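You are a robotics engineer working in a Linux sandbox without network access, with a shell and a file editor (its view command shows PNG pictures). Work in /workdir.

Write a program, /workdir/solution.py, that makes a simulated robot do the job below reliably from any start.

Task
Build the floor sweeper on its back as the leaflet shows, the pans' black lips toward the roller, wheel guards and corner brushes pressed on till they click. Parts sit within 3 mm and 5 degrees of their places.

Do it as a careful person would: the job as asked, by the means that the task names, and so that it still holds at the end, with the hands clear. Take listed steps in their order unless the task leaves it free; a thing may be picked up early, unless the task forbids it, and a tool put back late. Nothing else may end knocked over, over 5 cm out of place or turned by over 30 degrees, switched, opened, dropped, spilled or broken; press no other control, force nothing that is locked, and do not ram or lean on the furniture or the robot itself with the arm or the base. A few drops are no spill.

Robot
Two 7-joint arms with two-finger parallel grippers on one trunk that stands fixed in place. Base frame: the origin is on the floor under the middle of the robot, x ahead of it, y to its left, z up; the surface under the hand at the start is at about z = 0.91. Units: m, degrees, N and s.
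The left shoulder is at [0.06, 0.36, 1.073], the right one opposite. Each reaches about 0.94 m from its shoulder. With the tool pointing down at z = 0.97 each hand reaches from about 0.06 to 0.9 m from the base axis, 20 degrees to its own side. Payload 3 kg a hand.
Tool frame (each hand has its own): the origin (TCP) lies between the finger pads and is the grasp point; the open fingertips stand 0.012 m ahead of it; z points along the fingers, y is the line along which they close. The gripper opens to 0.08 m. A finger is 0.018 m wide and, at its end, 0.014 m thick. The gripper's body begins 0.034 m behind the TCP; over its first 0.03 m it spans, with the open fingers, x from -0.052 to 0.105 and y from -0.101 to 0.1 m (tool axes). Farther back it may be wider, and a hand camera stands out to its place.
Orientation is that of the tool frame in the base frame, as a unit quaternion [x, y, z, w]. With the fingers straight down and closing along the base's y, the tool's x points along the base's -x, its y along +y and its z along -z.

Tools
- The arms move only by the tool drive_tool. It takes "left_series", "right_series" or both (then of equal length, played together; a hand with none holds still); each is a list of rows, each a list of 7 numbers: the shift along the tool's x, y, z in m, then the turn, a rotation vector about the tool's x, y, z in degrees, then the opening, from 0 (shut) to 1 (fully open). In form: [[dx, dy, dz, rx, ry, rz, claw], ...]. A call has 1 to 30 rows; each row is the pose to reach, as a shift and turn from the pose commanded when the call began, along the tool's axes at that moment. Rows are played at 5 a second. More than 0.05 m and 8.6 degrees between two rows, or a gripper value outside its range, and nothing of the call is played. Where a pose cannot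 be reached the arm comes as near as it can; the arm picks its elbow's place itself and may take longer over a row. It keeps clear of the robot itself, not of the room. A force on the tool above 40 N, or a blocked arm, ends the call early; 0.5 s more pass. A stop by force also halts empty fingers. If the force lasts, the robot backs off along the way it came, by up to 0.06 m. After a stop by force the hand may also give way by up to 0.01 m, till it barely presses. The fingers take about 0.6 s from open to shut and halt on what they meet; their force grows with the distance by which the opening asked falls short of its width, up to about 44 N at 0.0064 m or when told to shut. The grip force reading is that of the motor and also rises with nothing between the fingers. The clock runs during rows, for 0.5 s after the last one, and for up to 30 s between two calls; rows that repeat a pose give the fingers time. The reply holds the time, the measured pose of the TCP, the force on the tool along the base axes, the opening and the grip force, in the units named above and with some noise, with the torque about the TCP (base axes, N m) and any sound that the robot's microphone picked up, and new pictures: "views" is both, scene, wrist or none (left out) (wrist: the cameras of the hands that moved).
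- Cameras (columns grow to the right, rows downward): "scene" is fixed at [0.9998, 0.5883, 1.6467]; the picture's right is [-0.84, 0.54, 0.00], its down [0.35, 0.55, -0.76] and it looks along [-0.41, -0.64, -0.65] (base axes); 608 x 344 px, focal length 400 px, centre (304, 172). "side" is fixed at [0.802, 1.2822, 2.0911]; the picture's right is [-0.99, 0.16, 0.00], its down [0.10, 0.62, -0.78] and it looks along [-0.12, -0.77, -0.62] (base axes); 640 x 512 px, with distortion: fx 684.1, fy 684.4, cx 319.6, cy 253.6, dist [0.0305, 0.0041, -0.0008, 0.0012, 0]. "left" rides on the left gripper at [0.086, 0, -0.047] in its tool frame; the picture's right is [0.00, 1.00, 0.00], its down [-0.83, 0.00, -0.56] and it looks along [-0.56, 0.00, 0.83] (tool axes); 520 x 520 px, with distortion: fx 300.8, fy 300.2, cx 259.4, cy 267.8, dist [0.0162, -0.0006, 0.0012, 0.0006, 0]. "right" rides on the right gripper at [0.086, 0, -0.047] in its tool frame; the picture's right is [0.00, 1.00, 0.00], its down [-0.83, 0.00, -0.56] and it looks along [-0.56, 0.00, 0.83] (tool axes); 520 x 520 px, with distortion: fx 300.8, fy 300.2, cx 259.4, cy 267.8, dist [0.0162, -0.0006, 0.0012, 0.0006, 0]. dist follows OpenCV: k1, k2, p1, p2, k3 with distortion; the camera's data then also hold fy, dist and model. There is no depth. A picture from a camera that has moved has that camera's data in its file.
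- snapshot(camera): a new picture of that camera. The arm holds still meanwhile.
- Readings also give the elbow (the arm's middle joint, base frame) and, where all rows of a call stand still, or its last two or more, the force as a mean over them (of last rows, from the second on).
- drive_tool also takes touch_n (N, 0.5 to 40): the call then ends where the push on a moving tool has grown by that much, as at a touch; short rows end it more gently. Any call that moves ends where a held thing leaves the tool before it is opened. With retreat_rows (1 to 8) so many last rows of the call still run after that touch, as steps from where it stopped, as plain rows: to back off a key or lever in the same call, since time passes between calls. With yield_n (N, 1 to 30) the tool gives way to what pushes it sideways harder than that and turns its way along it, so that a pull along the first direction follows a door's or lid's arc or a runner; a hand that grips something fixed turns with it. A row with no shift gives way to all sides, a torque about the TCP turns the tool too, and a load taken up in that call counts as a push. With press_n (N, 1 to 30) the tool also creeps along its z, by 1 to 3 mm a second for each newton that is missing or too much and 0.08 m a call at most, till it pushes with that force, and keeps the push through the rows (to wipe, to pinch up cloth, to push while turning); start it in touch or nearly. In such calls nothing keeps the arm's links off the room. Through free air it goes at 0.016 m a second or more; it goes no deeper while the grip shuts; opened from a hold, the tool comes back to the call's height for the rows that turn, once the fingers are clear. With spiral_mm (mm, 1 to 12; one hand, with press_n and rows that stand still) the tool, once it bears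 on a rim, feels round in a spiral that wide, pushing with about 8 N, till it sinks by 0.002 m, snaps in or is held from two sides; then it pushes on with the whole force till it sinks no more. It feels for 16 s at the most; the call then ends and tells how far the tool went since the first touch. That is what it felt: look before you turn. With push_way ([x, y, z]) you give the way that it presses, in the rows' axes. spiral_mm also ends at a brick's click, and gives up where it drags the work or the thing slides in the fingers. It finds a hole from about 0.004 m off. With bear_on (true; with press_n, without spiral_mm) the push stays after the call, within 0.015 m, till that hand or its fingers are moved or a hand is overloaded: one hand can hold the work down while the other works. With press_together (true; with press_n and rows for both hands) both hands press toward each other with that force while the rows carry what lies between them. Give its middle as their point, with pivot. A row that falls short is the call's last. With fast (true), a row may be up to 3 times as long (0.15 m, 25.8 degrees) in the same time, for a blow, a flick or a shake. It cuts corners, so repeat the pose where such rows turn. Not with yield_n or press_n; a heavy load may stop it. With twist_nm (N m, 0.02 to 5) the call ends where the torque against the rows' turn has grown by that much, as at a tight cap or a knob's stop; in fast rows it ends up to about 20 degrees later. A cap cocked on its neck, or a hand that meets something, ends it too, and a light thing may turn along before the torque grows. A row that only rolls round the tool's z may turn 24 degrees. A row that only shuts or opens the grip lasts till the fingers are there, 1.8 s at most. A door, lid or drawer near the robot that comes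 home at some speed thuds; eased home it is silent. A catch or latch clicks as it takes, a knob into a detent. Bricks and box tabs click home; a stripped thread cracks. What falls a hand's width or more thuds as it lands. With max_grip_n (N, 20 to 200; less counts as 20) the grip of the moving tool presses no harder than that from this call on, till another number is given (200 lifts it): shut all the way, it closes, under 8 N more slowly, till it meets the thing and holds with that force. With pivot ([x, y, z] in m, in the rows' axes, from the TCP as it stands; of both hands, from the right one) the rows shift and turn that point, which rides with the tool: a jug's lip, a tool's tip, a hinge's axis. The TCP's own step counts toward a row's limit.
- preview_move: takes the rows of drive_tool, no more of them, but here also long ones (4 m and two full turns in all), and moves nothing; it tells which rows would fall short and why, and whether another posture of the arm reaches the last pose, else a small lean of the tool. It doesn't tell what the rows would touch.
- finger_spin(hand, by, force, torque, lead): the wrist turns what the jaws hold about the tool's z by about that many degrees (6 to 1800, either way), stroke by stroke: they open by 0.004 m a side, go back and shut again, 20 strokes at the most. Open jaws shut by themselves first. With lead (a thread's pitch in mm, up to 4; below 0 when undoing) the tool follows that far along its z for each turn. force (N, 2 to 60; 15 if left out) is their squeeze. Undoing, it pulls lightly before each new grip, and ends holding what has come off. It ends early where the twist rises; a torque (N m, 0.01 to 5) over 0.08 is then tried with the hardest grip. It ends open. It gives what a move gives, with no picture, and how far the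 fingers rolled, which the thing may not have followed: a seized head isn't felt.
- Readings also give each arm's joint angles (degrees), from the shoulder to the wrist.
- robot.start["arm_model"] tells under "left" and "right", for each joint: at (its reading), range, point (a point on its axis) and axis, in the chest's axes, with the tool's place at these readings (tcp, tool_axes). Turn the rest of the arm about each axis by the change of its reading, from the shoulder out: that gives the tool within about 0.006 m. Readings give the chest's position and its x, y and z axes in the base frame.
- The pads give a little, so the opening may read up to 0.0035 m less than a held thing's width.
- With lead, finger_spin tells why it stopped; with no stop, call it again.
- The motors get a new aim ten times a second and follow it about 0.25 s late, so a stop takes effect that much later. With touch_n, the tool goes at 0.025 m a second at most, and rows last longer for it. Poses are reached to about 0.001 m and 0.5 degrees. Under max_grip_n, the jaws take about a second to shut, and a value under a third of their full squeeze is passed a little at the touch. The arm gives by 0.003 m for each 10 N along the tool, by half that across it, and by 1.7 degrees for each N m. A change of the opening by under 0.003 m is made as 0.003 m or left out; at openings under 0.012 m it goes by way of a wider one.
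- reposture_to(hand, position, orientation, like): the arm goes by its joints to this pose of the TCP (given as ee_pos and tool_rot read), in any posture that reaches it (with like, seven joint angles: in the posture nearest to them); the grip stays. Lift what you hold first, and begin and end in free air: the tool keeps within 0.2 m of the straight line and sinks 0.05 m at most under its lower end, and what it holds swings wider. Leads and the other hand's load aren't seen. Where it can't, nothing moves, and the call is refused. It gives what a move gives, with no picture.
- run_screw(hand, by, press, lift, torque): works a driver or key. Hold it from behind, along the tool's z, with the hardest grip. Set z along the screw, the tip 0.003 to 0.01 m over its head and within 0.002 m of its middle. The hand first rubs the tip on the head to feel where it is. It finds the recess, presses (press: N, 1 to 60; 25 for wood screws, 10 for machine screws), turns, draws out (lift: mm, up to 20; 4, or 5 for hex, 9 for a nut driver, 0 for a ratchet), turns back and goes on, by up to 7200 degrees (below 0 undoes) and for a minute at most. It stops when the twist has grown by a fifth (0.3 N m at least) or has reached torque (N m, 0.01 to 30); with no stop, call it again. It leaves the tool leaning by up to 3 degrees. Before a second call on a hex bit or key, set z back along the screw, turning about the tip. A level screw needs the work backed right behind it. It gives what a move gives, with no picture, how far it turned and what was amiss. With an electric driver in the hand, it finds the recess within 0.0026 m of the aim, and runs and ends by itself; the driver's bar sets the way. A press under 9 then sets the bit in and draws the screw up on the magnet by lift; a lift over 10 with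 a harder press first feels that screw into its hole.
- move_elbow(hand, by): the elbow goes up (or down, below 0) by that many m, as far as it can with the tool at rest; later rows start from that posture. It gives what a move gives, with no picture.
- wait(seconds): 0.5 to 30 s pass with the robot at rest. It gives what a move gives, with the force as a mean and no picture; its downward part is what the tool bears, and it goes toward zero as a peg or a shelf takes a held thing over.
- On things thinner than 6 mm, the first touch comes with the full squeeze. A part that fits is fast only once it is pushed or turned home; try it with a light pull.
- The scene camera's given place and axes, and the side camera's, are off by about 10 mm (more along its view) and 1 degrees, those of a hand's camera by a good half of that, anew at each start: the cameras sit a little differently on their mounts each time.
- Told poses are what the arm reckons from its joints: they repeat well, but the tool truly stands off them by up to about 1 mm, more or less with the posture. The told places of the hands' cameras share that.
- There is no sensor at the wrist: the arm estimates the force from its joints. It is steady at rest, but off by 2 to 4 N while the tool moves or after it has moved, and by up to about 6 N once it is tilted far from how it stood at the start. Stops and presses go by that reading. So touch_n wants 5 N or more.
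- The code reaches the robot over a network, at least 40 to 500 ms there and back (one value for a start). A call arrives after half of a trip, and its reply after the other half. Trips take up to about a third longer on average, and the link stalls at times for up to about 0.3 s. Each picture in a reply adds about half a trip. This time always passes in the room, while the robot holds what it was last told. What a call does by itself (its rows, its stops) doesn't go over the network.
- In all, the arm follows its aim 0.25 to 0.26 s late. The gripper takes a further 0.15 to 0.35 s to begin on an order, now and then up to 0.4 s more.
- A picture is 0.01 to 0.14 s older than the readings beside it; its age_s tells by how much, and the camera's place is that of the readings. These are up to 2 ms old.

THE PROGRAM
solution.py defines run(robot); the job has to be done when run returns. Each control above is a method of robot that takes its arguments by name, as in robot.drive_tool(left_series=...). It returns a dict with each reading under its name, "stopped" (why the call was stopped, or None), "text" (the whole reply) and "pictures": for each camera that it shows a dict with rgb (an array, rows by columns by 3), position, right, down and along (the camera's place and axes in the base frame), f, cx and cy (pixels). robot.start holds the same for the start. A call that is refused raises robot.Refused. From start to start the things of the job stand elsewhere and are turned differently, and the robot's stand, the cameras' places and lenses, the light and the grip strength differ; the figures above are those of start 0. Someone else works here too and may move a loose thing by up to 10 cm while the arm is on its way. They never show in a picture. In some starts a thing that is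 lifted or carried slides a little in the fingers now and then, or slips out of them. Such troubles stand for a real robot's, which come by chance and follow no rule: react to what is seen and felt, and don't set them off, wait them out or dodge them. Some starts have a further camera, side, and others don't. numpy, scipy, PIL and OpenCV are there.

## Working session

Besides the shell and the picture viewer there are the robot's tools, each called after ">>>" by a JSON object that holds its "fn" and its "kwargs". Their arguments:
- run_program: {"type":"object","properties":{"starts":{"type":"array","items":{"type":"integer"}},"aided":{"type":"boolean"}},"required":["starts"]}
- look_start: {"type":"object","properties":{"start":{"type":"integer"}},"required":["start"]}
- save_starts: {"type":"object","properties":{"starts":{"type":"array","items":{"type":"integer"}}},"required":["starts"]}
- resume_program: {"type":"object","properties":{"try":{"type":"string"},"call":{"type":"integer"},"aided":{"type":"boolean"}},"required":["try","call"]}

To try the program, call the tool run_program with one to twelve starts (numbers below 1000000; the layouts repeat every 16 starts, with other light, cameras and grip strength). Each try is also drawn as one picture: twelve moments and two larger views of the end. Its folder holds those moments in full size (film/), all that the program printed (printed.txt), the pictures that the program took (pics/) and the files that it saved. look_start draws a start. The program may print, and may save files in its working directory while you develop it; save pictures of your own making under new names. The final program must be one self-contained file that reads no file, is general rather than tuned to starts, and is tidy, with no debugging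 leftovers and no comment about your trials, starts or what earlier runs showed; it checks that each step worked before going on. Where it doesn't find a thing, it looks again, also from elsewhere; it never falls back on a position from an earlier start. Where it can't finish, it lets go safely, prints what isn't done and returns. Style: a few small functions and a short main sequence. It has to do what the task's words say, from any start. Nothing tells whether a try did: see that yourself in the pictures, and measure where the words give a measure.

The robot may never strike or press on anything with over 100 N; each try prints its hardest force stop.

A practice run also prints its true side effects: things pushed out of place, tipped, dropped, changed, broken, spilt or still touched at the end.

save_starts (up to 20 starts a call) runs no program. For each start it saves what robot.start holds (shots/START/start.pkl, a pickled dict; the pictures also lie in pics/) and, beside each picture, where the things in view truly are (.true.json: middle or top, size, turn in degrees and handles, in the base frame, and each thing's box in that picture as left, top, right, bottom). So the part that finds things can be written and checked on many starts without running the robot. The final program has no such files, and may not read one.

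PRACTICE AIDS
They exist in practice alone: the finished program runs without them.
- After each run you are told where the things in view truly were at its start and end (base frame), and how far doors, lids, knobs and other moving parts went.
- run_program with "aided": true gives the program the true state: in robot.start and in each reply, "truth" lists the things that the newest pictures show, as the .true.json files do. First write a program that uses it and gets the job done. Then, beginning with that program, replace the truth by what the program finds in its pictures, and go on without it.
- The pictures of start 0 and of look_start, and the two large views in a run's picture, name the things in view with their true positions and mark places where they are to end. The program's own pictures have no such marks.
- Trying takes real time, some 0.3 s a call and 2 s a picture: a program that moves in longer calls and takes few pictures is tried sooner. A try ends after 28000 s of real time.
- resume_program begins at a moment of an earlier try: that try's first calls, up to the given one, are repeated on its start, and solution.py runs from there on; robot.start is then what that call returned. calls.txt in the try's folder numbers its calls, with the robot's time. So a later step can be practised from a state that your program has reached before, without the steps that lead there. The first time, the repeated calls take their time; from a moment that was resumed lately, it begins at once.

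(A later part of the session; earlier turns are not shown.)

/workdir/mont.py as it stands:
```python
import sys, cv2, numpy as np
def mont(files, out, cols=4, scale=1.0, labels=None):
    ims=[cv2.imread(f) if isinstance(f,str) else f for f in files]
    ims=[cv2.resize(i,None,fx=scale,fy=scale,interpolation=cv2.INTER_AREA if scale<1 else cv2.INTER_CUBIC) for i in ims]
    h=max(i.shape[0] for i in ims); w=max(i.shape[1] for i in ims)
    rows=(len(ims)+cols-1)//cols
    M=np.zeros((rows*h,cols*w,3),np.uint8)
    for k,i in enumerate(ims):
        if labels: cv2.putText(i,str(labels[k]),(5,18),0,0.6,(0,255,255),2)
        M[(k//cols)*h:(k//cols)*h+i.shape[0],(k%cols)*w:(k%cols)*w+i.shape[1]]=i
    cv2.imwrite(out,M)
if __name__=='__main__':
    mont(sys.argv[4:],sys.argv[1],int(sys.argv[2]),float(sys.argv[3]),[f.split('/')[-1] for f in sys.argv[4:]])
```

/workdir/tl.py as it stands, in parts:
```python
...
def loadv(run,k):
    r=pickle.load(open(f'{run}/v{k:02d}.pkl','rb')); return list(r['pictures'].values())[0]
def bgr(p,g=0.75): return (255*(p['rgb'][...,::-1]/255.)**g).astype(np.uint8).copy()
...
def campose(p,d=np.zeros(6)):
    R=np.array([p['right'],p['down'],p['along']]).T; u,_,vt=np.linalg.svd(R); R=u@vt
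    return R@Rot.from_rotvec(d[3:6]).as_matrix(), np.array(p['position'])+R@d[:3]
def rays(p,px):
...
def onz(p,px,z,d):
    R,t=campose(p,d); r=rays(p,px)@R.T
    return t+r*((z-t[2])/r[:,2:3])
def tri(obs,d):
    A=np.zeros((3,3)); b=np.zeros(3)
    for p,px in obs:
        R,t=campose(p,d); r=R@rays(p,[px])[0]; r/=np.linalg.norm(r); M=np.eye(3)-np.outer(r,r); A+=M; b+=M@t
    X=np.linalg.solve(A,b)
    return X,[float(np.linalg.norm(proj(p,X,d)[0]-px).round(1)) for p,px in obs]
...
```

View /workdir/v/a.png

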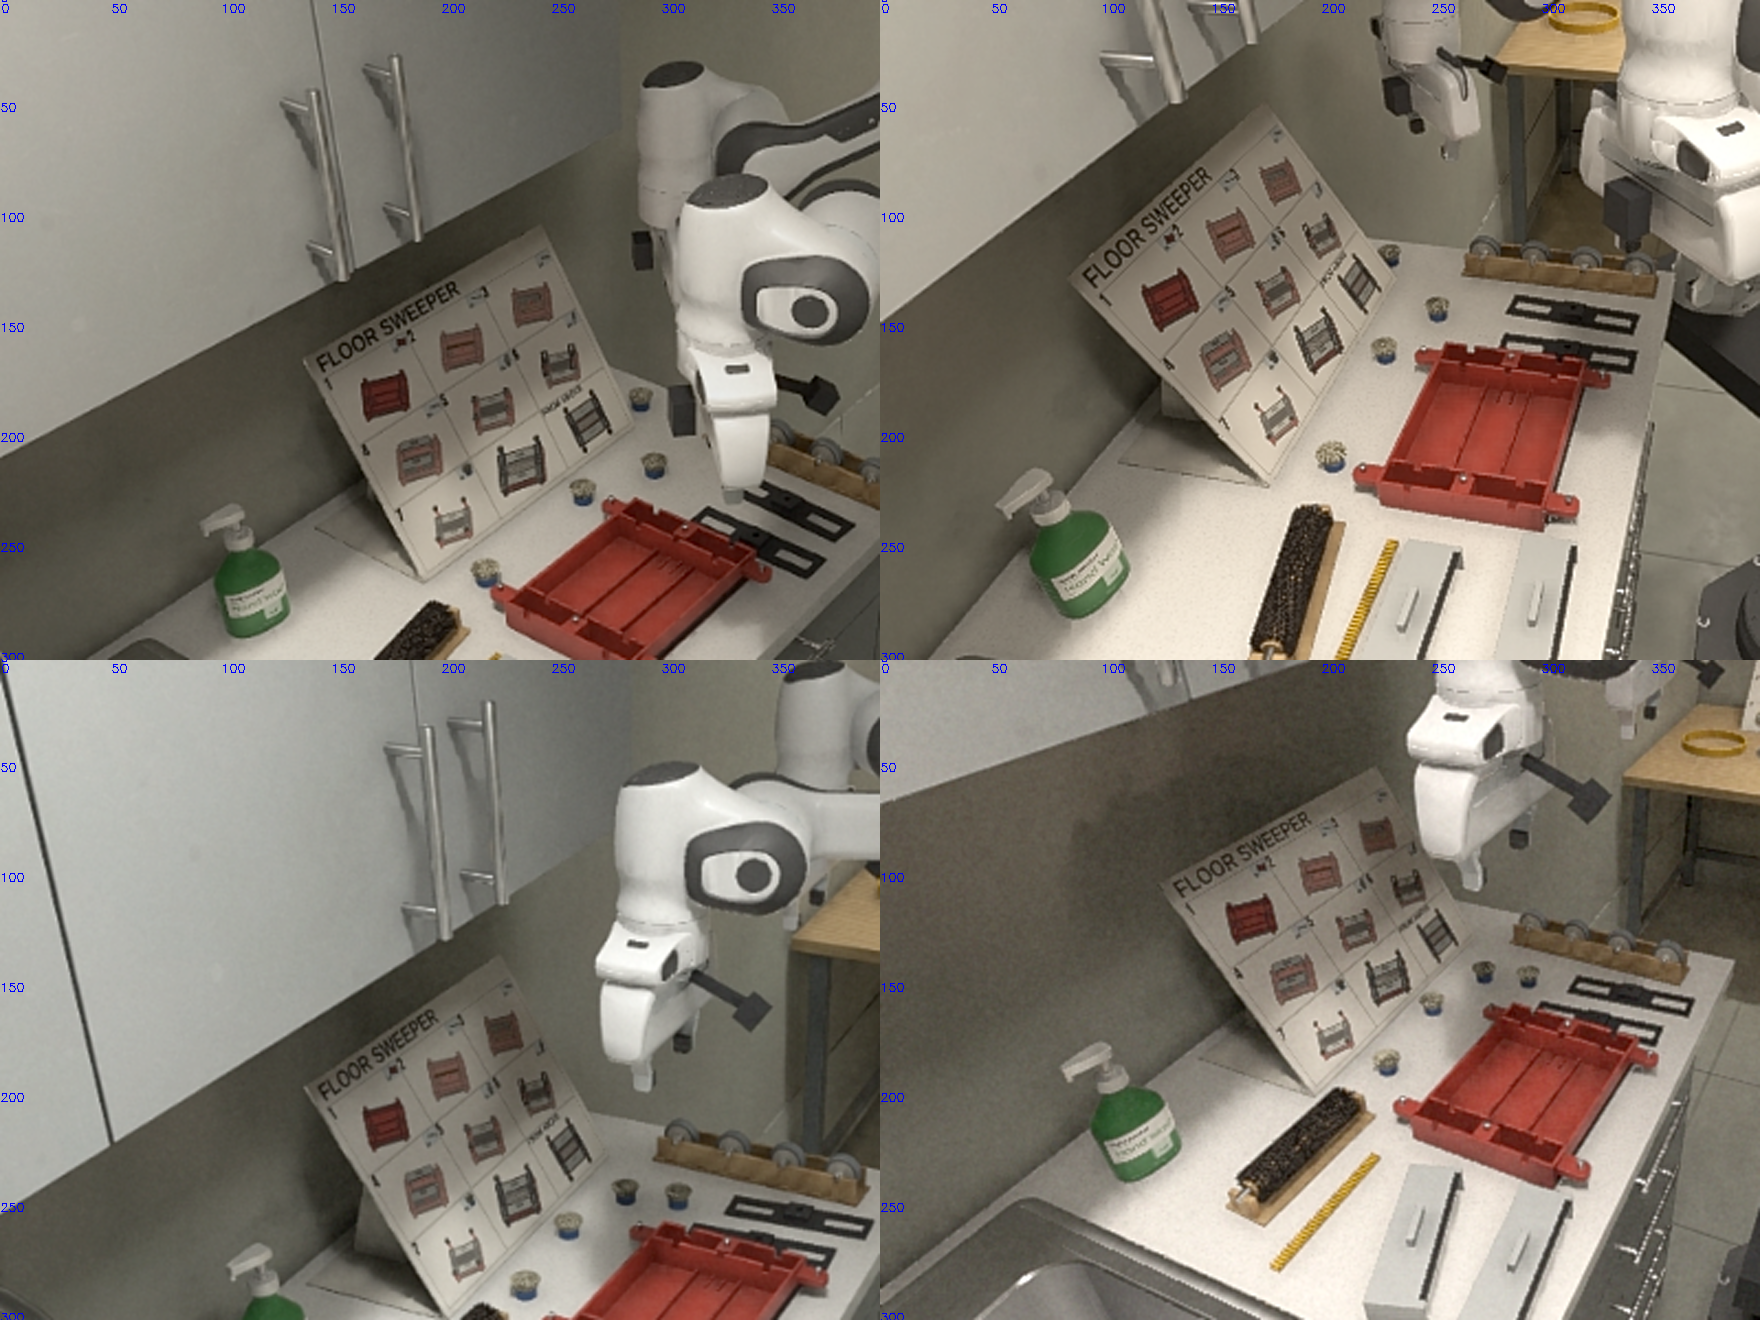

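```bash
cd /workdir; python3 - <<'E'
from tl import *
z=np.zeros(6)
for i,c,yaw,pts in ((0,(0.655,-0.087),-135,[(0,209),(158,122),(283,59)]),(4,(0.454,0.468),-90,[(51,219),(190,135),(285,75)])):
    s=pickle.load(open(f'shots/{i}/start.pkl','rb'))['pictures']
    Rh=Rot.from_euler('z',yaw,degrees=True).as_matrix(); t=np.array([*c,0.91]); H=lambda X:((X-t)@Rh*1000).round(0)
    print(i,H(onz(s['side'],pts,1.428,z)))
    if i==0:
        for a,b in (((151,128),(135,46)),((185,109),(170,19)),((246,104),(175,48)),((133,166),(86,125))): X,e=tri([(s['side'],a),(s['scene'],b)],z); print(H(X),e)
        print('leaf foot',H(onz(s['side'],[(187,265),(284,193)],0.91,z)),'bottle',H(onz(s['side'],[(110,280)],0.91,z)),'counter corner',H(onz(s['side'],[(408,216),(212,376)],0.91,z)))
    else:
        print('leaf foot',H(onz(s['side'],[(203,299),(275,225)],0.91,z)),'bottle',H(onz(s['side'],[(126,326)],0.91,z)),'counter corner',H(onz(s['side'],[(420,235),(268,403)],0.91,z)))
E
```

```text
0 [[-619.  127.  518.]
 [-247.  140.  518.]
 [ 152.  131.  518.]]
[-329.   57.  556.] [5.7, 10.1]
[-235.   62.  555.] [5.8, 9.3]
[268. 363. 276.] [3.9, 4.2]
[-243.  254.  362.] [3.7, 5.1]
leaf foot [[-127.  264.    0.]
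 [ 303.  269.   -0.]] bottle [[-290.  384.    0.]] counter corner [[ 422. -105.    0.]
 [-377.  -60.    0.]]
4 [[-611.  150.  518.]
 [-244.  140.  518.]
 [ 176.  137.  518.]]
leaf foot [[-73. 266.   0.]
 [351. 266.   0.]] bottle [[-241.  378.    0.]] counter corner [[ 457. -156.    0.]
 [-348.  -52.    0.]]
```

```bash
mkdir -p /workdir/src; cd /workdir; cat > src/a_geom.py <<'E'
"""Builds the floor sweeper: comb, roller, pans, wheels, wheel guards and corner brushes.

Poses are 4 x 4 matrices in the base frame. Shapes are written in mm, all else is in m.
Parts are found by their colours and then measured by fitting their shapes to the edges
that a hand camera sees: on the counter, again in the fingers, and at last in their places.
"""
import itertools
from collections import namedtuple
from dataclasses import dataclass

import cv2
import numpy as np
from scipy.optimize import least_squares
from scipy.spatial import ConvexHull
from scipy.spatial.transform import Rotation

MM = 0.001
COUNTER_Z = 0.91


# ---------------------------------------------------------------- poses

def shift(x=0.0, y=0.0, z=0.0):
    pose = np.eye(4)
    pose[:3, 3] = x, y, z
    return pose


def turn(x=0.0, y=0.0, z=0.0):
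    """The turn by a rotation vector in degrees."""
    pose = np.eye(4)
    pose[:3, :3] = cv2.Rodrigues(np.radians([x, y, z]))[0]
    return pose


def from_steps(steps):
    """The pose for a shift in m and a rotation vector in degrees."""
    return shift(*steps[:3]) @ turn(*steps[3:])


def to_steps(pose):
    return np.r_[pose[:3, 3], Rotation.from_matrix(pose[:3, :3]).as_rotvec(degrees=True)]


def inverse(pose):
    return np.linalg.inv(pose)


def moved(pose, points):
    return np.asarray(points) @ pose[:3, :3].T + pose[:3, 3]


def at(pose):
    return pose[:3, 3]


def heading(vector):
    return np.degrees(np.arctan2(vector[1], vector[0]))


def apart(a, b):
    return np.linalg.norm(at(a) - at(b))


def unit(vectors):
    return vectors / np.maximum(np.linalg.norm(vectors, axis=-1, keepdims=True), 1e-12)


def ramp(values, low, high):
    return np.clip((values - low) / (high - low), 0, 1)


# ---------------------------------------------------------------- shapes

class Solid:
    """A convex piece of one material, with points along its edges."""

    def __init__(self, corners_mm, material):
        self.material = material
        self.corners = np.array(corners_mm, float) * MM
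        hull = ConvexHull(self.corners)
        self.planes = np.unique(hull.equations.round(6), axis=0)
        self.middle = self.corners.mean(0)
        self.radius = np.linalg.norm(self.corners - self.middle, axis=1).max()
        self.edges = np.vstack([self._edge_points(hull, a, b) for a in range(len(hull.simplices))
                                for b in hull.neighbors[a] if a < b
                                and hull.equations[a, :3] @ hull.equations[b, :3] < 0.9999])

    def _edge_points(self, hull, a, b):
        """Rows of: point, direction of the edge, and the normals of its two faces."""
        start, end = self.corners[np.intersect1d(hull.simplices[a], hull.simplices[b])]
        count = int(np.clip(np.linalg.norm(end - start) / (2.5 * MM), 1, 40))
        points = start + np.outer((np.arange(count) + 0.5) / count, end - start)
        rest = np.r_[unit(end - start), hull.equations[a, :3], hull.equations[b, :3]]
        return np.c_[points, np.tile(rest, (count, 1))]

    def entry(self, eye, rays):
        """How far along each unit ray the solid begins; infinite where the ray misses it."""
        reach = np.full(len(rays), np.inf)
        way = self.middle - eye
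        near = way @ way - (rays @ way) ** 2 < self.radius ** 2
        if near.any():
            slope = rays[near] @ self.planes[:, :3].T
            meet = -(self.planes[:, :3] @ eye + self.planes[:, 3]) / np.where(slope == 0, 1e-12, slope)
            first = np.where(slope < 0, meet, -np.inf).max(1)
            last = np.where(slope >= 0, meet, np.inf).min(1)
            reach[near] = np.where((first < last) & (first > 0), first, np.inf)
        return reach

    def distance(self, points):
        """The distance of points from the solid, rather too small than too great."""
        return (points @ self.planes[:, :3].T + self.planes[:, 3]).max(-1)


def box(x, y, z, material):
    """A box; a single number for a side stands for that far either way."""
    spans = [(-span, span) if np.isscalar(span) else span for span in (x, y, z)]
    return Solid(list(itertools.product(*spans)), material)


def lathe(axis, rings, material, middle=(0, 0, 0), sides=32):
    """A round piece about the axis 0, 1 or 2, from rings of (place along it, radius)."""
    angles = np.linspace(0, 2 * np.pi, sides, endpoint=False)
    corners = [(radius * np.cos(a), radius * np.sin(a), place) for place, radius in rings for a in angles]
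    return Solid(np.roll(corners, axis + 1, axis=1) + middle, material)


def mirrored(solids, axis):
    """The solids, and their mirror images across the axis."""
    flip = np.where(np.arange(3) == axis, -1, 1)
    return solids + [Solid(solid.corners / MM * flip, solid.material) for solid in solids]


def pin(x, y, foot):
    return [lathe(2, [(foot, 4), (foot + 8, 4), (foot + 9, 3)], "pin", (x, y, 0), 16)]


def housing_shape():
    quarter = [box((86, 90), (4.5, 53.5), (28, 40), "red"), box((86, 90), (62.5, 88), (28, 40), "red"),
               box((121, 125), (62.5, 88), (28, 40), "red"), box((62, 86), (7, 9.5), (4, 9), "red"),
               box((93, 117), (92, 115), (25, 33), "red"),
               lathe(2, [(25, 12), (33, 12)], "red", (105, 115, 0), 24), *pin(105, 115, 33)]
    side = [box((86, 90), 88, (4, 28), "red"), box((121, 125), 88, (4, 28), "red"),
            box((121, 125), 53.5, (28, 40), "red"), box((95.5, 121), 10, (4, 40), "red"), *pin(105.5, 0, 40)]
    end = [box(125, (88, 92), (4, 40), "red"), box(86, (27.5, 30.5), (4, 13), "red"),
           box(115, (92, 96), (15, 25), "plain")]
    return [box(125, 92, (0, 4), "red"), *mirrored(mirrored(quarter, 1) + side, 0), *mirrored(end, 1)]


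def guard_shape():
    ends = [box((83, 92), 10, (0, 4), "black")]
    return [*mirrored([box(92, (10, 23.5), (0, 4), "black")], 1), *mirrored(ends, 0),
            box(33, 10, (0, 4), "black"), box(16, 15, (4, 14), "black")]


def pan_shape():
    return [box(85, 28, (34, 36), "grey"), box(83, (26, 28), (0, 34), "grey"), box(83, (-24, 26), (0, 2), "plain"),
            *mirrored([box((83, 85), 28, (0, 34), "grey")], 0),
            box(22, 3.5, (36, 48), "grey"), box(78.5, (-29, -21.5), (35, 36.2), "black")]


def wheel_shape():
    return [lathe(1, [(-7, 22.5), (-5.5, 24), (5.5, 24), (7, 22.5)], "tyre"),
            lathe(1, [(-7.1, 18), (7.1, 18)], "hub"),
            lathe(1, [(-14.5, 5), (-12.5, 7), (12.5, 7), (14.5, 5)], "hub", sides=16),
            lathe(1, [(-19, 4), (19, 4)], "pin", sides=16)]


def roller_shape():
    return [lathe(0, [(-78, 21), (78, 21)], "black"), lathe(0, [(-80, 12), (80, 12)], "plain", sides=16),
            lathe(0, [(-94.5, 4), (94.5, 4)], "steel", sides=16)]


SHAPES = {
    "housing": housing_shape(),
    "comb": [box(85, 6, (0, 4), "yellow"), box(83.5, 6, (4, 9), "yellow")],
    "roller": roller_shape(),
    "cradle": [box(98, 26, (0, 5), "wood"), *mirrored([box((85, 91), 16, (5, 27), "wood"),
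               *mirrored([box((85, 91), (4.5, 16), (27, 34), "wood")], 1)], 0)],
    "pan": pan_shape(),
    "wheel": wheel_shape(),
    "rack": [box(145, 26, (0, 5), "wood"), *mirrored([box(140, (15.5, 21.5), (5, 28), "wood"), *mirrored(
        [box((42.5, 109.5), (15.5, 21.5), (28, 35), "wood"), box((118.5, 140), (15.5, 21.5), (28, 35), "wood")], 0),
        box(33.5, (15.5, 21.5), (28, 35), "wood")], 1)],
    "guard": guard_shape(),
    "brush": [lathe(2, [(0, 12.5), (12, 12.5)], "blue"), lathe(2, [(12, 11), (24, 17)], "bristle")],
}
E
cat > src/b_vision.py <<'E'


# ---------------------------------------------------------------- pictures

# Mixes of red, green and blue that are higher on a material than beside it.
SIGNATURES = {"red": (1, -1, 0), "yellow": (0, 1, -1), "blue": (-1, 0, 1), "wood": (1, 0, -1),
              "black": (-0.33, -0.33, -0.33), "bristle": (-0.2, -0.2, -0.6)}
# The same for one material in front of another.
PAIR_SIGNATURES = {("pin", "red"): (-1, 1, 0), ("tyre", "red"): (-1, 1, 0), ("hub", "red"): (-1, 1, 0),
                   ("steel", "red"): (-1, 1, 0), ("grey", "red"): (-1, 1, 0), ("black", "red"): (-1, 0.3, 0),
                   ("tyre", "wood"): (-1, 0, 1), ("pin", "wood"): (-1, 0, 1), ("steel", "wood"): (-1, 0, 1),
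                   ("hub", "tyre"): (1, 0, -0.5), ("tyre", "hub"): (-1, 0, 0.5), ("bristle", "blue"): (1, 0, -1),
                   ("grey", "black"): (0.33, 0.33, 0.33), ("tyre", "black"): (0.33, 0.33, 0.33)}
UNSURE = {"grey", "tyre", "hub", "steel"}

Fit = namedtuple("Fit", "pose score seen spread")


def camera_pose(picture):
    pose = shift(*picture["position"])
    pose[:3, :3] = Rotation.from_matrix(np.column_stack([picture[k] for k in ("right", "down", "along")])).as_matrix()
    return pose


def balanced(rgb):
    """The picture, scaled so that the counter is a neutral grey of about 1."""
    image = rgb.astype(np.float32)
    pixels = image[::4, ::4].reshape(-1, 3)
    pixels = pixels[(np.ptp(pixels, axis=1) < 0.3 * pixels.max(1)) & (pixels.max(1) < 250)]
    bright = pixels[pixels.sum(1) >= np.percentile(pixels.sum(1), 70)]
    return image / np.median(bright, axis=0)


class View:
    """A picture with its camera. For a hand camera, tool is the hand's pose and blind what hides things."""

    def __init__(self, picture, camera, tool=None, blind=()):
        self.camera, self.tool, self.blind = camera, tool, list(blind)
        self.focal = np.array([picture["f"], picture.get("fy", picture["f"])])
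        self.centre = np.array([picture["cx"], picture["cy"]])
        self.dist = np.array(picture.get("dist", np.zeros(5)))
        self.image = cv2.GaussianBlur(balanced(picture["rgb"]), (0, 0), 0.8)
        self.size = np.array(self.image.shape[1::-1])
        self.clues = {}

    def project(self, points):
        """The pixels of points, and which of them lie in the picture."""
        local = moved(inverse(self.camera), points)
        x, y = np.moveaxis(np.clip(local[..., :2] / np.maximum(local[..., 2:], 0.005), -3, 3), -1, 0)
        k1, k2, p1, p2, k3 = self.dist
        rr = x * x + y * y
        bulge = 1 + rr * (k1 + rr * (k2 + rr * k3))
        pixels = self.centre + self.focal * np.stack([x * bulge + 2 * p1 * x * y + p2 * (rr + 2 * x * x),
                                                      y * bulge + 2 * p2 * x * y + p1 * (rr + 2 * y * y)], -1)
        return pixels, (local[..., 2] > 0.01) & (rr < 3) & ((pixels > 5) & (pixels < self.size - 6)).all(-1)


def sample(image, pixels):
    return cv2.remap(image, pixels.astype(np.float32), None, cv2.INTER_LINEAR, borderMode=cv2.BORDER_REPLICATE)


def first_hits(eye, points, things):
    """For rays from the eye through points: the distance and the material of what they meet first."""
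    reach, material = np.full(len(points), np.inf), np.full(len(points), "", object)
    for solids, pose in things:
        local_eye, rays = moved(inverse(pose), eye), unit(points - eye) @ pose[:3, :3]
        for solid in solids:
            entry = solid.entry(local_eye, rays)
            material[entry < reach] = solid.material
            reach = np.minimum(reach, entry)
    return reach, material


def signature(front, behind):
    """The colour mix that falls across an edge, then 1 if it may as well rise; None if there is no edge."""
    if (front, behind) in PAIR_SIGNATURES:
        return (*PAIR_SIGNATURES[front, behind], 0)
    if front in SIGNATURES and front != behind:
        return (*SIGNATURES[front], 0)
    if front in UNSURE:
        return 0.33, 0.33, 0.33, 1
    return None


def outline(view, solids, pose, others):
    """The edges of a shape that the view should show: points, outward ways (own frame) and signatures."""
    edges = np.vstack([solid.edges for solid in solids])
    front = np.repeat([solid.material for solid in solids], [len(solid.edges) for solid in solids])
    points, along, normal_a, normal_b = np.split(edges, 4, axis=1)
    sight = points - moved(inverse(pose), at(view.camera))
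    faces_a, faces_b = (normal_a * sight).sum(1) < 0, (normal_b * sight).sum(1) < 0
    crease = faces_a & faces_b & (((normal_a * normal_b).sum(1) < 0.1) & (front == "grey"))
    keep = ((faces_a != faces_b) | crease) & view.project(moved(pose, points))[1]
    points, sight, front, crease = points[keep], sight[keep], front[keep], crease[keep]
    outward = unit(np.cross(along[keep], sight))
    outward *= np.sign((outward * (normal_a + normal_b)[keep]).sum(1))[:, None]
    distance = np.linalg.norm(sight, axis=1)
    beside = points + outward * (1.5 * distance / view.focal[0])[:, None]
    reach, material = first_hits(at(view.camera), moved(pose, np.r_[points, beside]),
                                 [(solids, pose), *others, *view.blind])
    (reach_on, reach_beside), behind = np.split(reach, 2), material[len(points):]
    signatures = [signature(a, b) for a, b in zip(front, behind)]
    flush = (front == behind) & ~crease & (reach_beside < distance + 3 * MM)
    keep = (reach_on > distance - 0.7 * MM) & (reach_beside > distance - 4 * MM) & (behind != "finger") & ~flush
    keep &= np.array([s is not None for s in signatures], bool)
    return points[keep], outward[keep], np.array([s for s, k in zip(signatures, keep) if k]).reshape(-1, 4)


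def find_edges(view, points, outward, signatures, window):
    """Looks across each expected edge: the pixel found, the way across it, and how clear it is."""
    pixels = view.project(points)[0]
    ray = unit(points - at(view.camera))
    along = unit(view.project(points + np.cross(outward, ray) * 0.1 * MM)[0] - pixels)
    across = along[:, ::-1] * [1, -1]
    across *= np.sign((across * (view.project(points + outward * 0.1 * MM)[0] - pixels)).sum(1))[:, None]
    steps = np.arange(-window - 2, window + 3)
    line = pixels[:, None] + steps[None, :, None] * across[:, None]
    colours = sum(sample(view.image, line + k * along[:, None]) for k in (-1.5, 0, 1.5)) / 3
    profile = (colours * signatures[:, None, :3]).sum(2)
    fall = profile[:, :-2] - profile[:, 2:]
    fall = np.where(signatures[:, 3:] > 0, abs(fall), fall)
    clarity = fall / (colours.mean(2)[:, 1:-1] + 0.15)
    peak = (fall[:, 1:-1] >= fall[:, :-2]) & (fall[:, 1:-1] > fall[:, 2:])
    merit = peak * np.sqrt(np.clip(clarity[:, 1:-1], 0, 0.4)) * np.exp(-(steps[2:-2] / (window + 1)) ** 2)
    rows, best = np.arange(len(points)), merit.argmax(1) + 1
    before, top, after = fall[rows, best - 1], fall[rows, best], fall[rows, best + 1]
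    offset = steps[best + 1] + np.clip(0.5 * (before - after) / np.minimum(before - 2 * top + after, -1e-6), -1, 1)
    return pixels + offset[:, None] * across, across, ramp(clarity[rows, best], 0.02, 0.08) * (merit.max(1) > 0)


def fit(view, solids, guess, doubt, others=(), windows=(12, 8, 5, 3, 2)):
    """Fits a shape to the view's edges. Doubt is the guess's, in mm and degrees along its own axes."""
    pose, doubt = guess, np.r_[np.array(doubt[:3]) * MM, doubt[3:]]
    for window in windows:
        points, outward, signatures = outline(view, solids, pose, others)
        if len(points) < 8:
            return Fit(guess, 0.0, 0, doubt)
        found, across, clarity = find_edges(view, moved(pose, points), outward @ pose[:3, :3].T, signatures, window)
        for scale in (window, window / 2, window / 4, window / 4):
            relative = inverse(view.camera) @ pose
            local = moved(relative, points)
            miss = ((found - view.project(moved(pose, points))[0]) * across).sum(1)
            pull = np.c_[across, -(across * local[:, :2]).sum(1) / local[:, 2]] * view.focal[0] / local[:, 2:]
            pull = pull @ relative[:3, :3]
            slopes = np.c_[pull, np.radians(np.cross(points, pull))]
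            weight = clarity / (1 + (miss / scale) ** 2) ** 2 / (1 + scale)
            normal = slopes.T @ (slopes * weight[:, None]) + np.diag(doubt ** -2)
            back = to_steps(inverse(pose) @ guess) / doubt ** 2
            pose = pose @ from_steps(np.linalg.solve(normal, slopes.T @ (weight * miss) + back))
    score = np.mean(clarity * (abs(miss) < 1.5))
    return Fit(pose, score, len(points), np.sqrt(np.diag(np.linalg.inv(normal))))
E
cat > dev.py <<'E'
import glob,json,pickle,cv2,numpy as np,time
from mont import mont
exec(''.join(open(f).read() for f in sorted(glob.glob('/workdir/src/[a-y]_*.py'))))
def loadpic(f):
    p=json.load(open(f[:-4]+'.json')); p['rgb']=cv2.imread(f)[...,::-1].copy(); return p
def draw(view,things,others=(),zoom=1.0,g=0.75,crop=None):
    im=(np.clip(view.image[...,::-1]*0.8,0,1)**g*255).astype(np.uint8)
    im=cv2.resize(im,None,fx=zoom,fy=zoom,interpolation=cv2.INTER_CUBIC); allp=[]
    for s,T in things:
        pts,out,sig=outline(view,s,T,[o for o in things if o[1] is not T]+list(others))
        if not len(pts): continue
        f,a,c=find_edges(view,moved(T,pts),out@T[:3,:3].T,sig,3); px=view.project(moved(T,pts))[0]; m=abs(((f-px)*a).sum(1)); allp.append(px)
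        for p,mm,cc in zip(px,m,c):
            cv2.circle(im,tuple(int(round(((q+.5)*zoom-.5)*16)) for q in p),16,(0,255,0) if mm<1.0 and cc>.5 else (0,255,255) if mm<1.5 and cc>.3 else (255,0,255),-1,cv2.LINE_AA,4)
    if crop and allp:
        c=(np.vstack(allp).mean(0)*zoom).astype(int); c=np.clip(c,crop//2,np.array(im.shape[1::-1])-crop//2); im=im[c[1]-crop//2:c[1]+crop//2,c[0]-crop//2:c[0]+crop//2]
    return np.ascontiguousarray(im)
def fmt(T):
    s=to_steps(T); return '[%.1f %.1f %.1f | %.2f %.2f %.2f]'%(*s[:3]*1000,*s[3:])
E
python3 - <<'E'
from dev import *
import tl
R='runs/005_start14'; x=np.load('x005.npy'); D=from_steps(np.r_[x[:3],np.degrees(x[3:6])])
H=shift(x[6],x[7],0.91)@turn(z=np.degrees(x[8])); ims=[]
for k in (2,3,4,8,9,10,11,12,13,14,15,26):
    p=tl.loadv(R,k); v=View(p,camera_pose(p)@D); t=time.time()
    f=fit(v,SHAPES['housing'],H,(5,5,5,1,1,2)); print(k,fmt(inverse(H)@f.pose),round(f.score,2),f.seen,(f.spread*[1e3,1e3,1e3,1,1,1]).round(2),round(time.time()-t,2))
    if k in (2,4,9,14): ims.append(draw(v,[(SHAPES['housing'],f.pose)],zoom=1.7)[:760])
mont(ims,'v/a.png',2)
E
```

```text
2 [-0.1 -0.0 0.9 | -0.06 -0.04 -0.02] 0.9 477 [0.1  0.1  0.13 0.11 0.15 0.04] 0.1
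3 [-0.3 0.2 1.0 | 0.07 0.21 -0.06] 0.86 473 [0.08 0.1  0.14 0.12 0.13 0.04] 0.11
4 [0.0 0.1 0.8 | -0.05 0.12 -0.04] 0.83 478 [0.11 0.1  0.14 0.12 0.17 0.04] 0.11
8 [0.1 0.0 0.7 | -0.15 0.04 -0.06] 0.93 129 [0.27 0.34 0.78 0.46 0.26 0.17] 0.06
9 [-0.2 0.0 1.0 | -0.19 0.17 -0.09] 0.73 244 [0.18 0.23 0.5  0.19 0.27 0.07] 0.09
10 [-0.5 0.1 0.9 | -0.05 -0.00 -0.13] 0.6 226 [0.35 0.2  0.11 0.13 0.16 0.21] 0.1
11 [-0.3 0.3 0.2 | 0.06 -0.04 -0.16] 0.72 249 [0.16 0.23 0.45 0.19 0.25 0.06] 0.08
12 [-0.5 -0.4 1.7 | -0.55 -0.14 0.01] 0.89 128 [0.23 0.32 0.76 0.46 0.26 0.15] 0.06
13 [0.2 -0.5 0.3 | -0.33 0.29 -0.05] 0.87 152 [0.35 0.26 1.05 0.24 0.56 0.15] 0.06
14 [0.4 -0.2 0.7 | 0.03 0.29 -0.07] 0.67 178 [0.2  0.4  0.52 0.2  0.32 0.18] 0.07
15 [0.4 -0.4 0.6 | 0.32 0.45 -0.16] 0.75 157 [0.38 0.23 1.1  0.22 0.57 0.15] 0.06
26 [0.4 -0.8 2.0 | -0.67 0.69 0.52] 0.8 59 [0.51 0.48 1.09 0.52 0.7  0.39] 0.04
```

View /workdir/v/a.png

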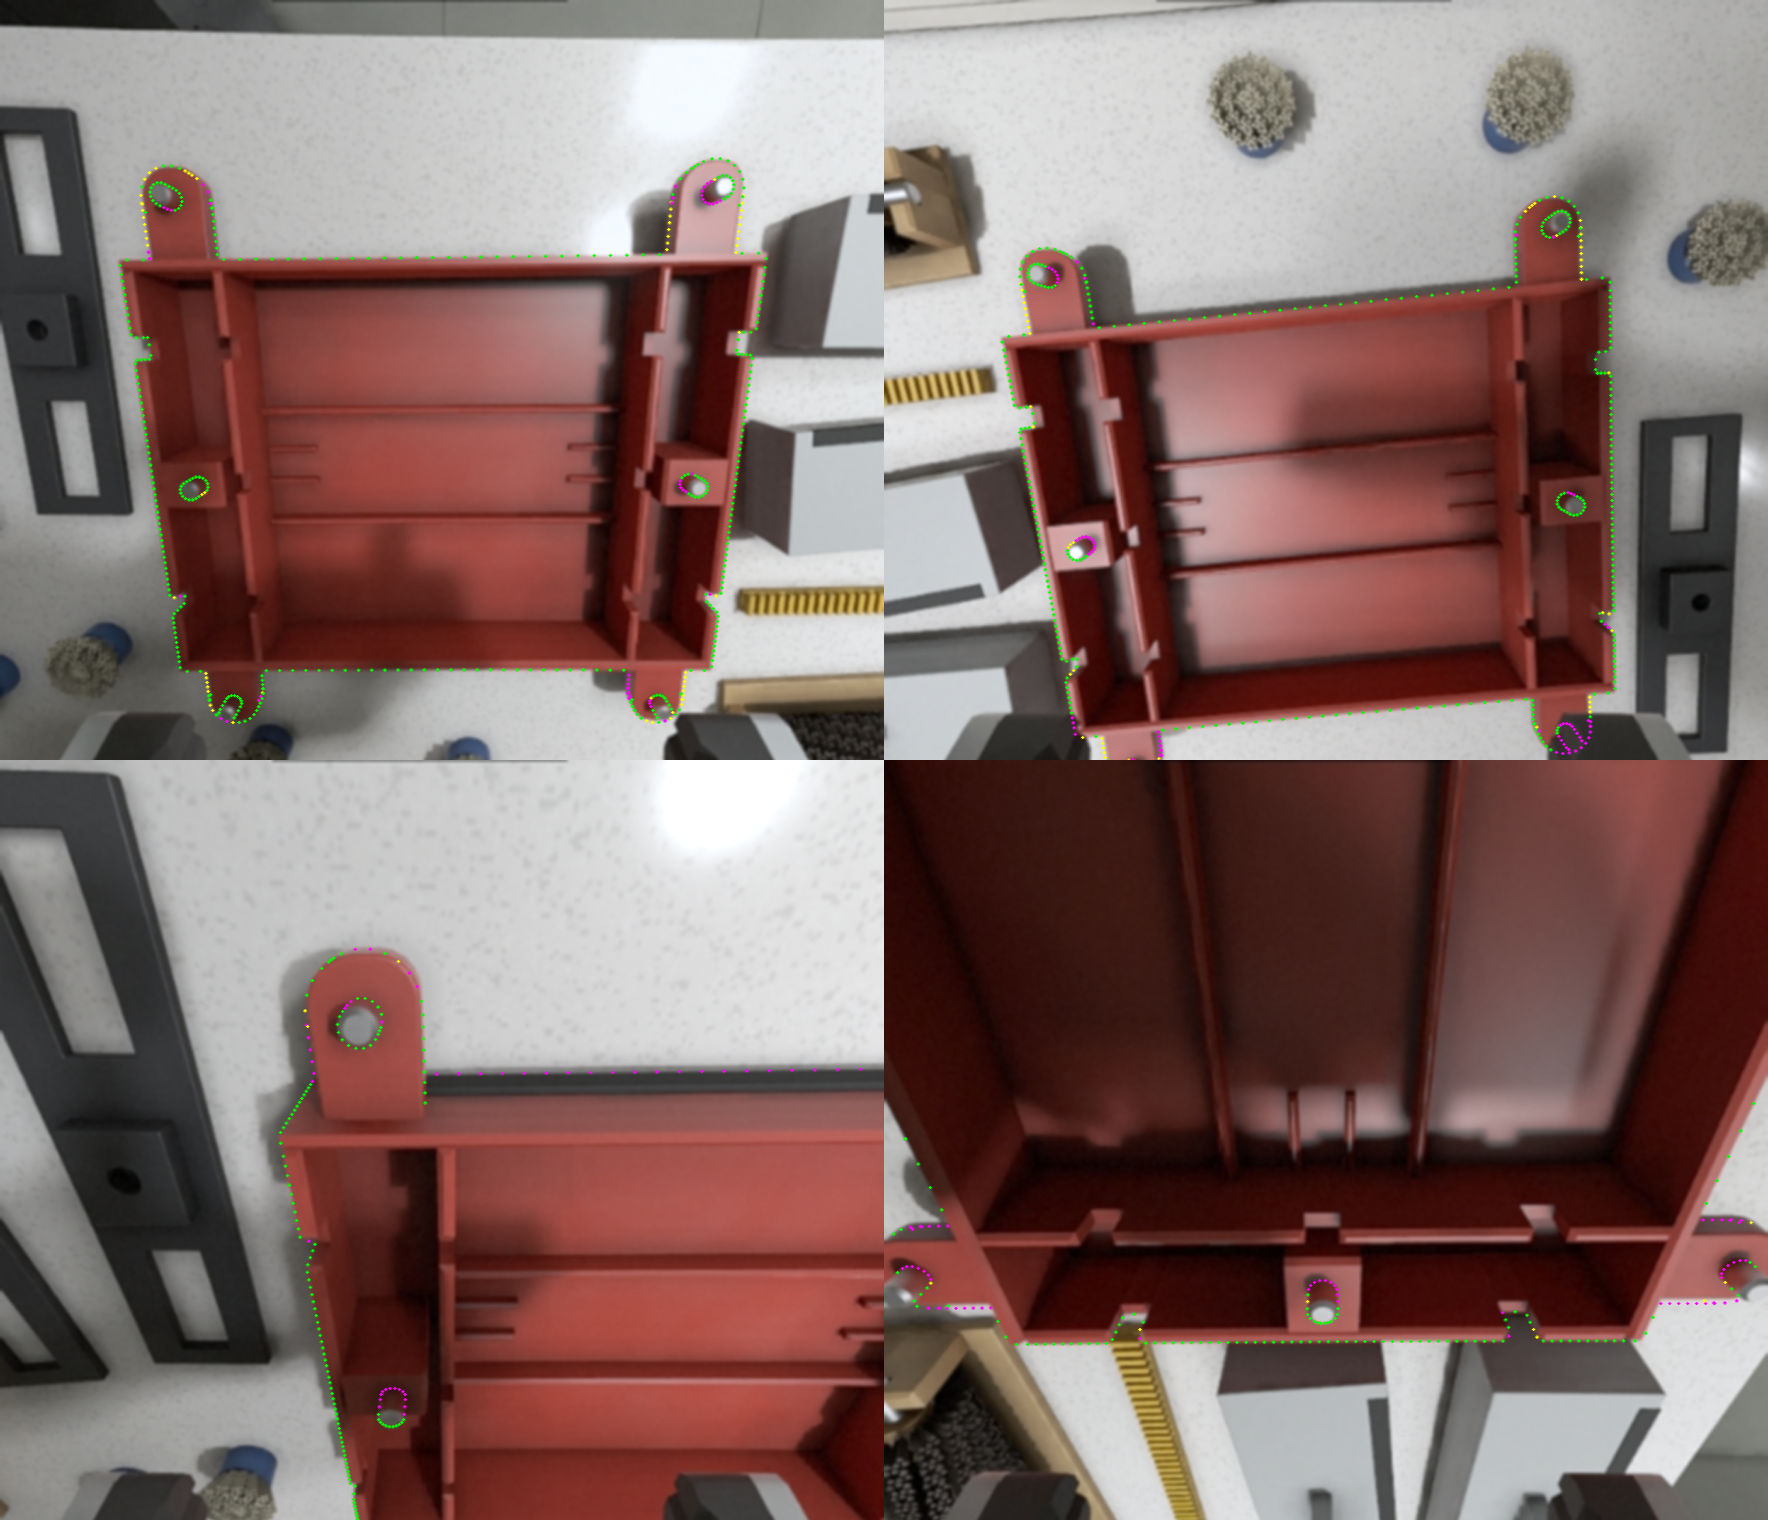

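```bash
cd /workdir; cat > src/c_search.py <<'E'


# ---------------------------------------------------------------- finding things

# A mark: a clue shows at this height on these patches (x, y, length, width) and not on those; in mm.
Mark = namedtuple("Mark", "clue height on off")


def rim(length, width, gap=3, band=6):
    """Four patches round a rectangle."""
    return [*[(0, s * (width + band + 2 * gap) / 2, length, band) for s in (1, -1)],
            *[(s * (length + band + 2 * gap) / 2, 0, band, width) for s in (1, -1)]]


def corners_of(x, y, length, width):
    return [(a * x, b * y, length, width) for a in (1, -1) for b in (1, -1)]


MARKS = {
    "housing": [Mark("red", 30, [(0, 0, 250, 184)], rim(250, 184, 8, 25)),
                Mark("red", 33, corners_of(105, 112, 22, 26), corners_of(60, 120, 40, 20) + corners_of(150, 80, 24, 40))],
    "comb": [Mark("yellow", 6, [(0, 0, 168, 10)], rim(170, 12, 4, 8))],
    "roller": [Mark("dark", 30, [(0, 0, 156, 38)], rim(160, 50, 8, 10))],
    "rack": [Mark("wood", 25, [(0, 19, 280, 8), (0, -19, 280, 8)], rim(290, 56, 10, 10))],
    "guard": [Mark("dark", 3, [(0, 17, 180, 10), (0, -17, 180, 10), (0, 0, 60, 24)], rim(184, 47)),
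              Mark("dark", 3, [(0, 0, 60, 44), (88, 0, 6, 44), (-88, 0, 6, 44)], [(58, 0, 42, 14), (-58, 0, 42, 14)])],
    "pan": [Mark("dark", 36, [(0, -25, 156, 6)], [(0, -10, 160, 18)]),
            Mark("dark", 36, [(0, -25, 156, 6)], [(0, 12, 160, 26), (84, -25, 6, 6), (-84, -25, 6, 6)]),
            Mark("neutral", 36, [(0, 3, 166, 46)], [])],
    "brush": [Mark("blue", 6, [(0, 0, 26, 26)], rim(34, 34, 4, 6)), Mark("tuft", 22, [(0, 0, 26, 26)], rim(40, 40, 4, 6))],
}


def clues_in(view):
    """Maps from 0 to 1 of the colours that give parts away, and of where nothing hides the counter."""
    if not view.clues:
        red, green, blue = cv2.split(view.image)
        total = red + green + blue + 0.1
        warm = np.minimum(red - blue, green - blue) / total
        light = cv2.blur(cv2.dilate(cv2.blur(total, (5, 5)), np.ones((61, 61), np.uint8)), (61, 61))
        grey = 1 - ramp(np.ptp(view.image, axis=2) / (total + 0.3), 0.07, 0.14)
        rough = cv2.GaussianBlur(abs(total - cv2.GaussianBlur(total, (0, 0), 2)), (0, 0), 3) / light
        clear = np.ones(total.shape, np.float32)
        for solids, pose in view.blind:
            for solid in solids:
                hull = cv2.convexHull(view.project(moved(pose, solid.corners))[0].astype(np.int32))
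                cv2.fillConvexPoly(clear, hull, 0)
        view.clues = {"red": ramp(np.minimum(red - green, red - 2 * green + blue) / total, 0.02, 0.08),
                      "yellow": ramp(warm, 0.15, 0.23),
                      "wood": ramp(warm, 0.035, 0.07) * ramp((red - green) / total, 0.01, 0.04) * (warm < 0.22),
                      "blue": ramp((blue - red) / total, 0.06, 0.14),
                      "dark": (1 - ramp(total / light, 0.3, 0.55)) * grey,
                      "neutral": grey * ramp(total / light, 0.25, 0.4),
                      "tuft": ramp(1 - total / light, 0.15, 0.35) * ramp(rough, 0.004, 0.015),
                      "clear": clear}
    return view.clues


def clue_map(views, clue, points):
    """A clue at points in the room, as the mean over the views that show them; near views count more."""
    total, weights = 0.0, 1e-9
    for view in views:
        pixels, inside = view.project(points)
        weight = inside * sample(clues_in(view)["clear"], pixels) / ((points - at(view.camera)) ** 2).sum(-1) ** 2
        total, weights = total + weight * sample(clues_in(view)[clue], pixels), weights + weight
    return (total / weights).astype(np.float32)


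def stencil(patches, yaw, cell):
    """A kernel that takes the mean over turned patches."""
    half = int(max((np.hypot(abs(x) + a / 2, abs(y) + b / 2) for x, y, a, b in patches), default=0) * MM / cell) + 1
    kernel = np.zeros((2 * half + 1, 2 * half + 1), np.uint8)
    for x, y, length, width in patches:
        corners = [(x + a * length / 2, y + b * width / 2, 0) for a, b in ((1, 1), (1, -1), (-1, -1), (-1, 1))]
        pixels = moved(turn(z=yaw), corners)[:, :2] * MM / cell + half
        cv2.fillConvexPoly(kernel, (pixels * 16).round().astype(np.int32), 1, shift=4)
    return kernel.astype(np.float32) / max(kernel.sum(), 1)


def search(views, marks, frame, size, yaws, count, cell=2.5 * MM):
    """The likeliest places of a thing on the counter round a frame, best first, as (merit, pose)."""
    xs, ys = (np.arange(-half, half, cell) for half in size)
    ground = np.stack([*np.meshgrid(xs, ys), np.zeros((len(ys), len(xs)))], -1)
    maps = {key: clue_map(views, key[0], moved(frame, ground + (0, 0, key[1] * MM))) for key in {m[:2] for m in marks}}
    merits = np.ones((len(yaws), len(ys), len(xs)), np.float32)
    for merit, yaw in zip(merits, yaws):
        for mark in marks:
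            on, off = (cv2.filter2D(maps[mark[:2]], -1, stencil(patches, yaw, cell), borderType=cv2.BORDER_CONSTANT)
                       for patches in (mark.on, mark.off))
            merit *= np.maximum(on - off, 0) ** (1 / len(marks))
    found, best = [], merits.max(0)
    for _ in range(count):
        row, column = np.unravel_index(best.argmax(), best.shape)
        yaw = yaws[merits[:, row, column].argmax()]
        found.append((best[row, column], frame @ shift(xs[column], ys[row]) @ turn(z=yaw)))
        cv2.circle(best, (int(column), int(row)), int(0.025 / cell), 0, -1)
    return found
E
cat > src/d_arm.py <<'E'


# ---------------------------------------------------------------- arms

DOWN = turn(y=180)
OPEN = 0.08


def fingers(width, margin=0.0):
    """The two fingers at an opening, in the tool's frame."""
    inner = width / MM / 2
    rings = [(12 + margin, 9 + margin, 14 + margin), (-8, 10 + margin, 17 + margin), (-36, 12 + margin, 29 + margin)]
    finger = Solid([(x, y, z) for z, half, thick in rings for x in (-half, half)
                    for y in (inner - margin, inner + thick)], "finger")
    return mirrored([finger], 1)


def lean_and_yaw(pose):
    """A tool's turn as a lean from straight down (a rotation vector) and a yaw, 0 with the camera toward -x."""
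    axis = np.cross([0, 0, -1], pose[:3, 2])
    lean = unit(axis) * np.degrees(np.arctan2(np.linalg.norm(axis), -pose[2, 2]))
    return lean, heading((turn(*-lean) @ pose @ DOWN)[:3, 0])


def stance(point, yaw, lean=(0, 0, 0)):
    return shift(*point) @ turn(*lean) @ turn(z=yaw) @ DOWN


class Arm:
    def __init__(self, robot, side):
        self.robot, self.side = robot, side
        self.outward = 1 if side == "left" else -1
        self.shoulder = np.add(robot.start["chest position"], robot.start["arm_model"][side]["point"][1])
        self.read(robot.start)
        self.opening = OPEN
        self.told_mount = inverse(self.pose) @ camera_pose(robot.start["pictures"][side])
        self.mount = self.told_mount

    def read(self, reply):
        self.pose = shift(*reply[self.side + "_ee_pos"])
        self.pose[:3, :3] = Rotation.from_quat(reply[self.side + "_tool_rot"]).as_matrix()
        self.width = reply[self.side + "_width"]
        self.reply = reply

    def wrist(self, pose):
        """Where the wrist's middle is at a pose, and how far its last joint is from the middle of its range."""
        hub = moved(pose, (0, 0, -0.207))
        way = unit(((hub - self.shoulder) @ pose[:3, :3]) * (1, 1, 0))
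        twist = (heading(-way) - 180 + 45 * self.outward) % 360 - 180
        return hub - 0.088 * pose[:3, :3] @ way, twist

    def reaches(self, pose):
        wrist, twist = self.wrist(pose)
        return 0.235 < np.linalg.norm(wrist - self.shoulder) < 0.712 and abs(twist) < 154

    def between(self, start, goal, pace):
        """Poses along the straight way to the goal, turning the way that the last joint allows."""
        (lean_a, yaw_a), (lean_b, yaw_b) = lean_and_yaw(start), lean_and_yaw(goal)
        swing = heading(at(goal) - self.shoulder) - heading(at(start) - self.shoulder)
        rough = self.wrist(goal)[1] - self.wrist(start)[1] + swing
        spin = rough + (yaw_b - yaw_a - rough + 180) % 360 - 180
        count = int(max(apart(start, goal) / pace, (abs(spin) + np.linalg.norm(lean_b - lean_a)) / 7.5)) + 1
        return [stance(at(start) + k * (at(goal) - at(start)), yaw_a + k * spin, lean_a + k * (lean_b - lean_a))
                for k in np.arange(1, count + 1) / count]

    def play(self, poses, **options):
        """Drives through poses, a row for each. Returns why it was stopped, or None."""
        for first in range(0, len(poses), 22):
            origin = inverse(self.pose)
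            rows = [[*to_steps(origin @ pose).tolist(), self.opening / OPEN] for pose in poses[first:first + 22]]
            self.read(self.robot.drive_tool(**{self.side + "_series": rows}, **options))
            if self.reply["stopped"]:
                break
        return self.reply["stopped"]

    def move(self, *goals, pace=0.04, **options):
        starts = [self.pose, *goals[:-1]]
        return self.play([p for a, b in zip(starts, goals) for p in self.between(a, b, pace)], **options)

    def look(self):
        picture = self.robot.snapshot(camera=self.side)["pictures"][self.side]
        tool = camera_pose(picture) @ inverse(self.told_mount)
        return View(picture, tool @ self.mount, tool, [(fingers(self.width, 2), tool)])

    def park(self):
        bearing = 70 * self.outward
        self.move(stance(self.shoulder + moved(turn(z=bearing), (0.32, 0, 0.06)), bearing))
E
python3 - <<'E'
from dev import *
import tl
class Rb: pass
rb=Rb(); rb.start=pickle.load(open('shots/14/start.pkl','rb'))
L=Arm(rb,'left'); Ra=Arm(rb,'right')
print(L.wrist(L.pose),rb.start['left_joint angles'],Ra.wrist(Ra.pose),rb.start['right_joint angles'])
print(L.wrist(turn(z=0)@stance(at(L.pose),30))[1],Ra.wrist(stance(at(Ra.pose),30))[1])
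R='runs/005_start14'; x=np.load('x005.npy'); D=from_steps(np.r_[x[:3],np.degrees(x[3:6])])
for k in (4,18,19,20,21):
    T=camera_pose(tl.loadv(R,k))@inverse(L.told_mount); w,t=L.wrist(T); print(k,np.linalg.norm(w-L.shoulder),t)
p=tl.loadv(R,9); T=camera_pose(p)@inverse(L.told_mount); v=View(p,camera_pose(p)@D); im=cv2.resize(tl.bgr(p,0.6),None,fx=2,fy=2)
for s in fingers(0.08):
    for q in v.project(moved(T,s.edges[:,:3]))[0]: cv2.circle(im,(int(q[0]*2+1),int(q[1]*2+1)),1,(0,255,0),-1)
s=pickle.load(open('shots/12/start.pkl','rb'))
cv2.imwrite('v/a.png',np.vstack([im[740:],cv2.resize(tl.bgr(s['pictures']['side'])[0:170,260:520],None,fx=4,fy=4,interpolation=cv2.INTER_CUBIC)]))
for i in range(16):
    s=pickle.load(open(f'shots/{i}/start.pkl','rb')); h=json.load(open(f'shots/{i}/pics/000_scene.true.json'))['things'][0]; t=time.time()
    p=s['pictures']['scene']; m,T=search([View(p,camera_pose(p))],MARKS['housing'],shift(0.55,0,COUNTER_Z),(0.6,0.9),np.arange(0,180,4),1,5*MM)[0]
    print(i,round(m,2),((at(T)-h['centre'])[:2]*1000).round(),(heading(T[:3,0])-h['yaw']+90)%180-90,round(time.time()-t,1))
E
```

```text
(array([0.4974695 , 0.19814041, 1.4464    ]), np.float64(65.30699252513799)) [15.3, -0.9, 4.9, 94.8, 0.1, 86.1, 20.2] (array([ 0.42617371, -0.28306273,  1.4309    ]), np.float64(-56.959210750508646)) [6.0, -17.7, 5.0, 115.1, 1.5, 82.5, 10.7]
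95.30699252513796 -26.844619229679665
4 0.5331080629589501 -154.79871216356344
18 0.7181473471900378 39.25433184272893
19 0.7185216195397094 42.95740677614782
20 0.7184394208018302 42.96496314131437
21 0.7182498647624969 43.39740831627921
0 0.73 [ 5. 12.] -1.0 4.0
1 0.71 [ 8. -2.] -3.0 3.7
2 0.76 [-12.  58.] -2.0 3.7
3 0.73 [31. 24.] 1.0 3.8
4 0.63 [11. -8.] 0.0 3.9
5 0.75 [14. -2.] 4.0 3.8
6 0.79 [12. 11.] 2.0 3.9
7 0.68 [10. -3.] 1.0 3.9
8 0.66 [ 7. -6.] -2.0 4.1
9 0.69 [ 8. -9.] 0.0 3.8
10 0.83 [12. 23.] 0.0 3.8
11 0.73 [12.  4.] -1.0 3.9
12 0.73 [-22.  -9.] 3.0 3.8
13 0.77 [17. 14.] 1.0 3.9
14 0.75 [-14.  -3.] -2.0 3.7
15 0.77 [-16.   1.] 0.0 3.8
```

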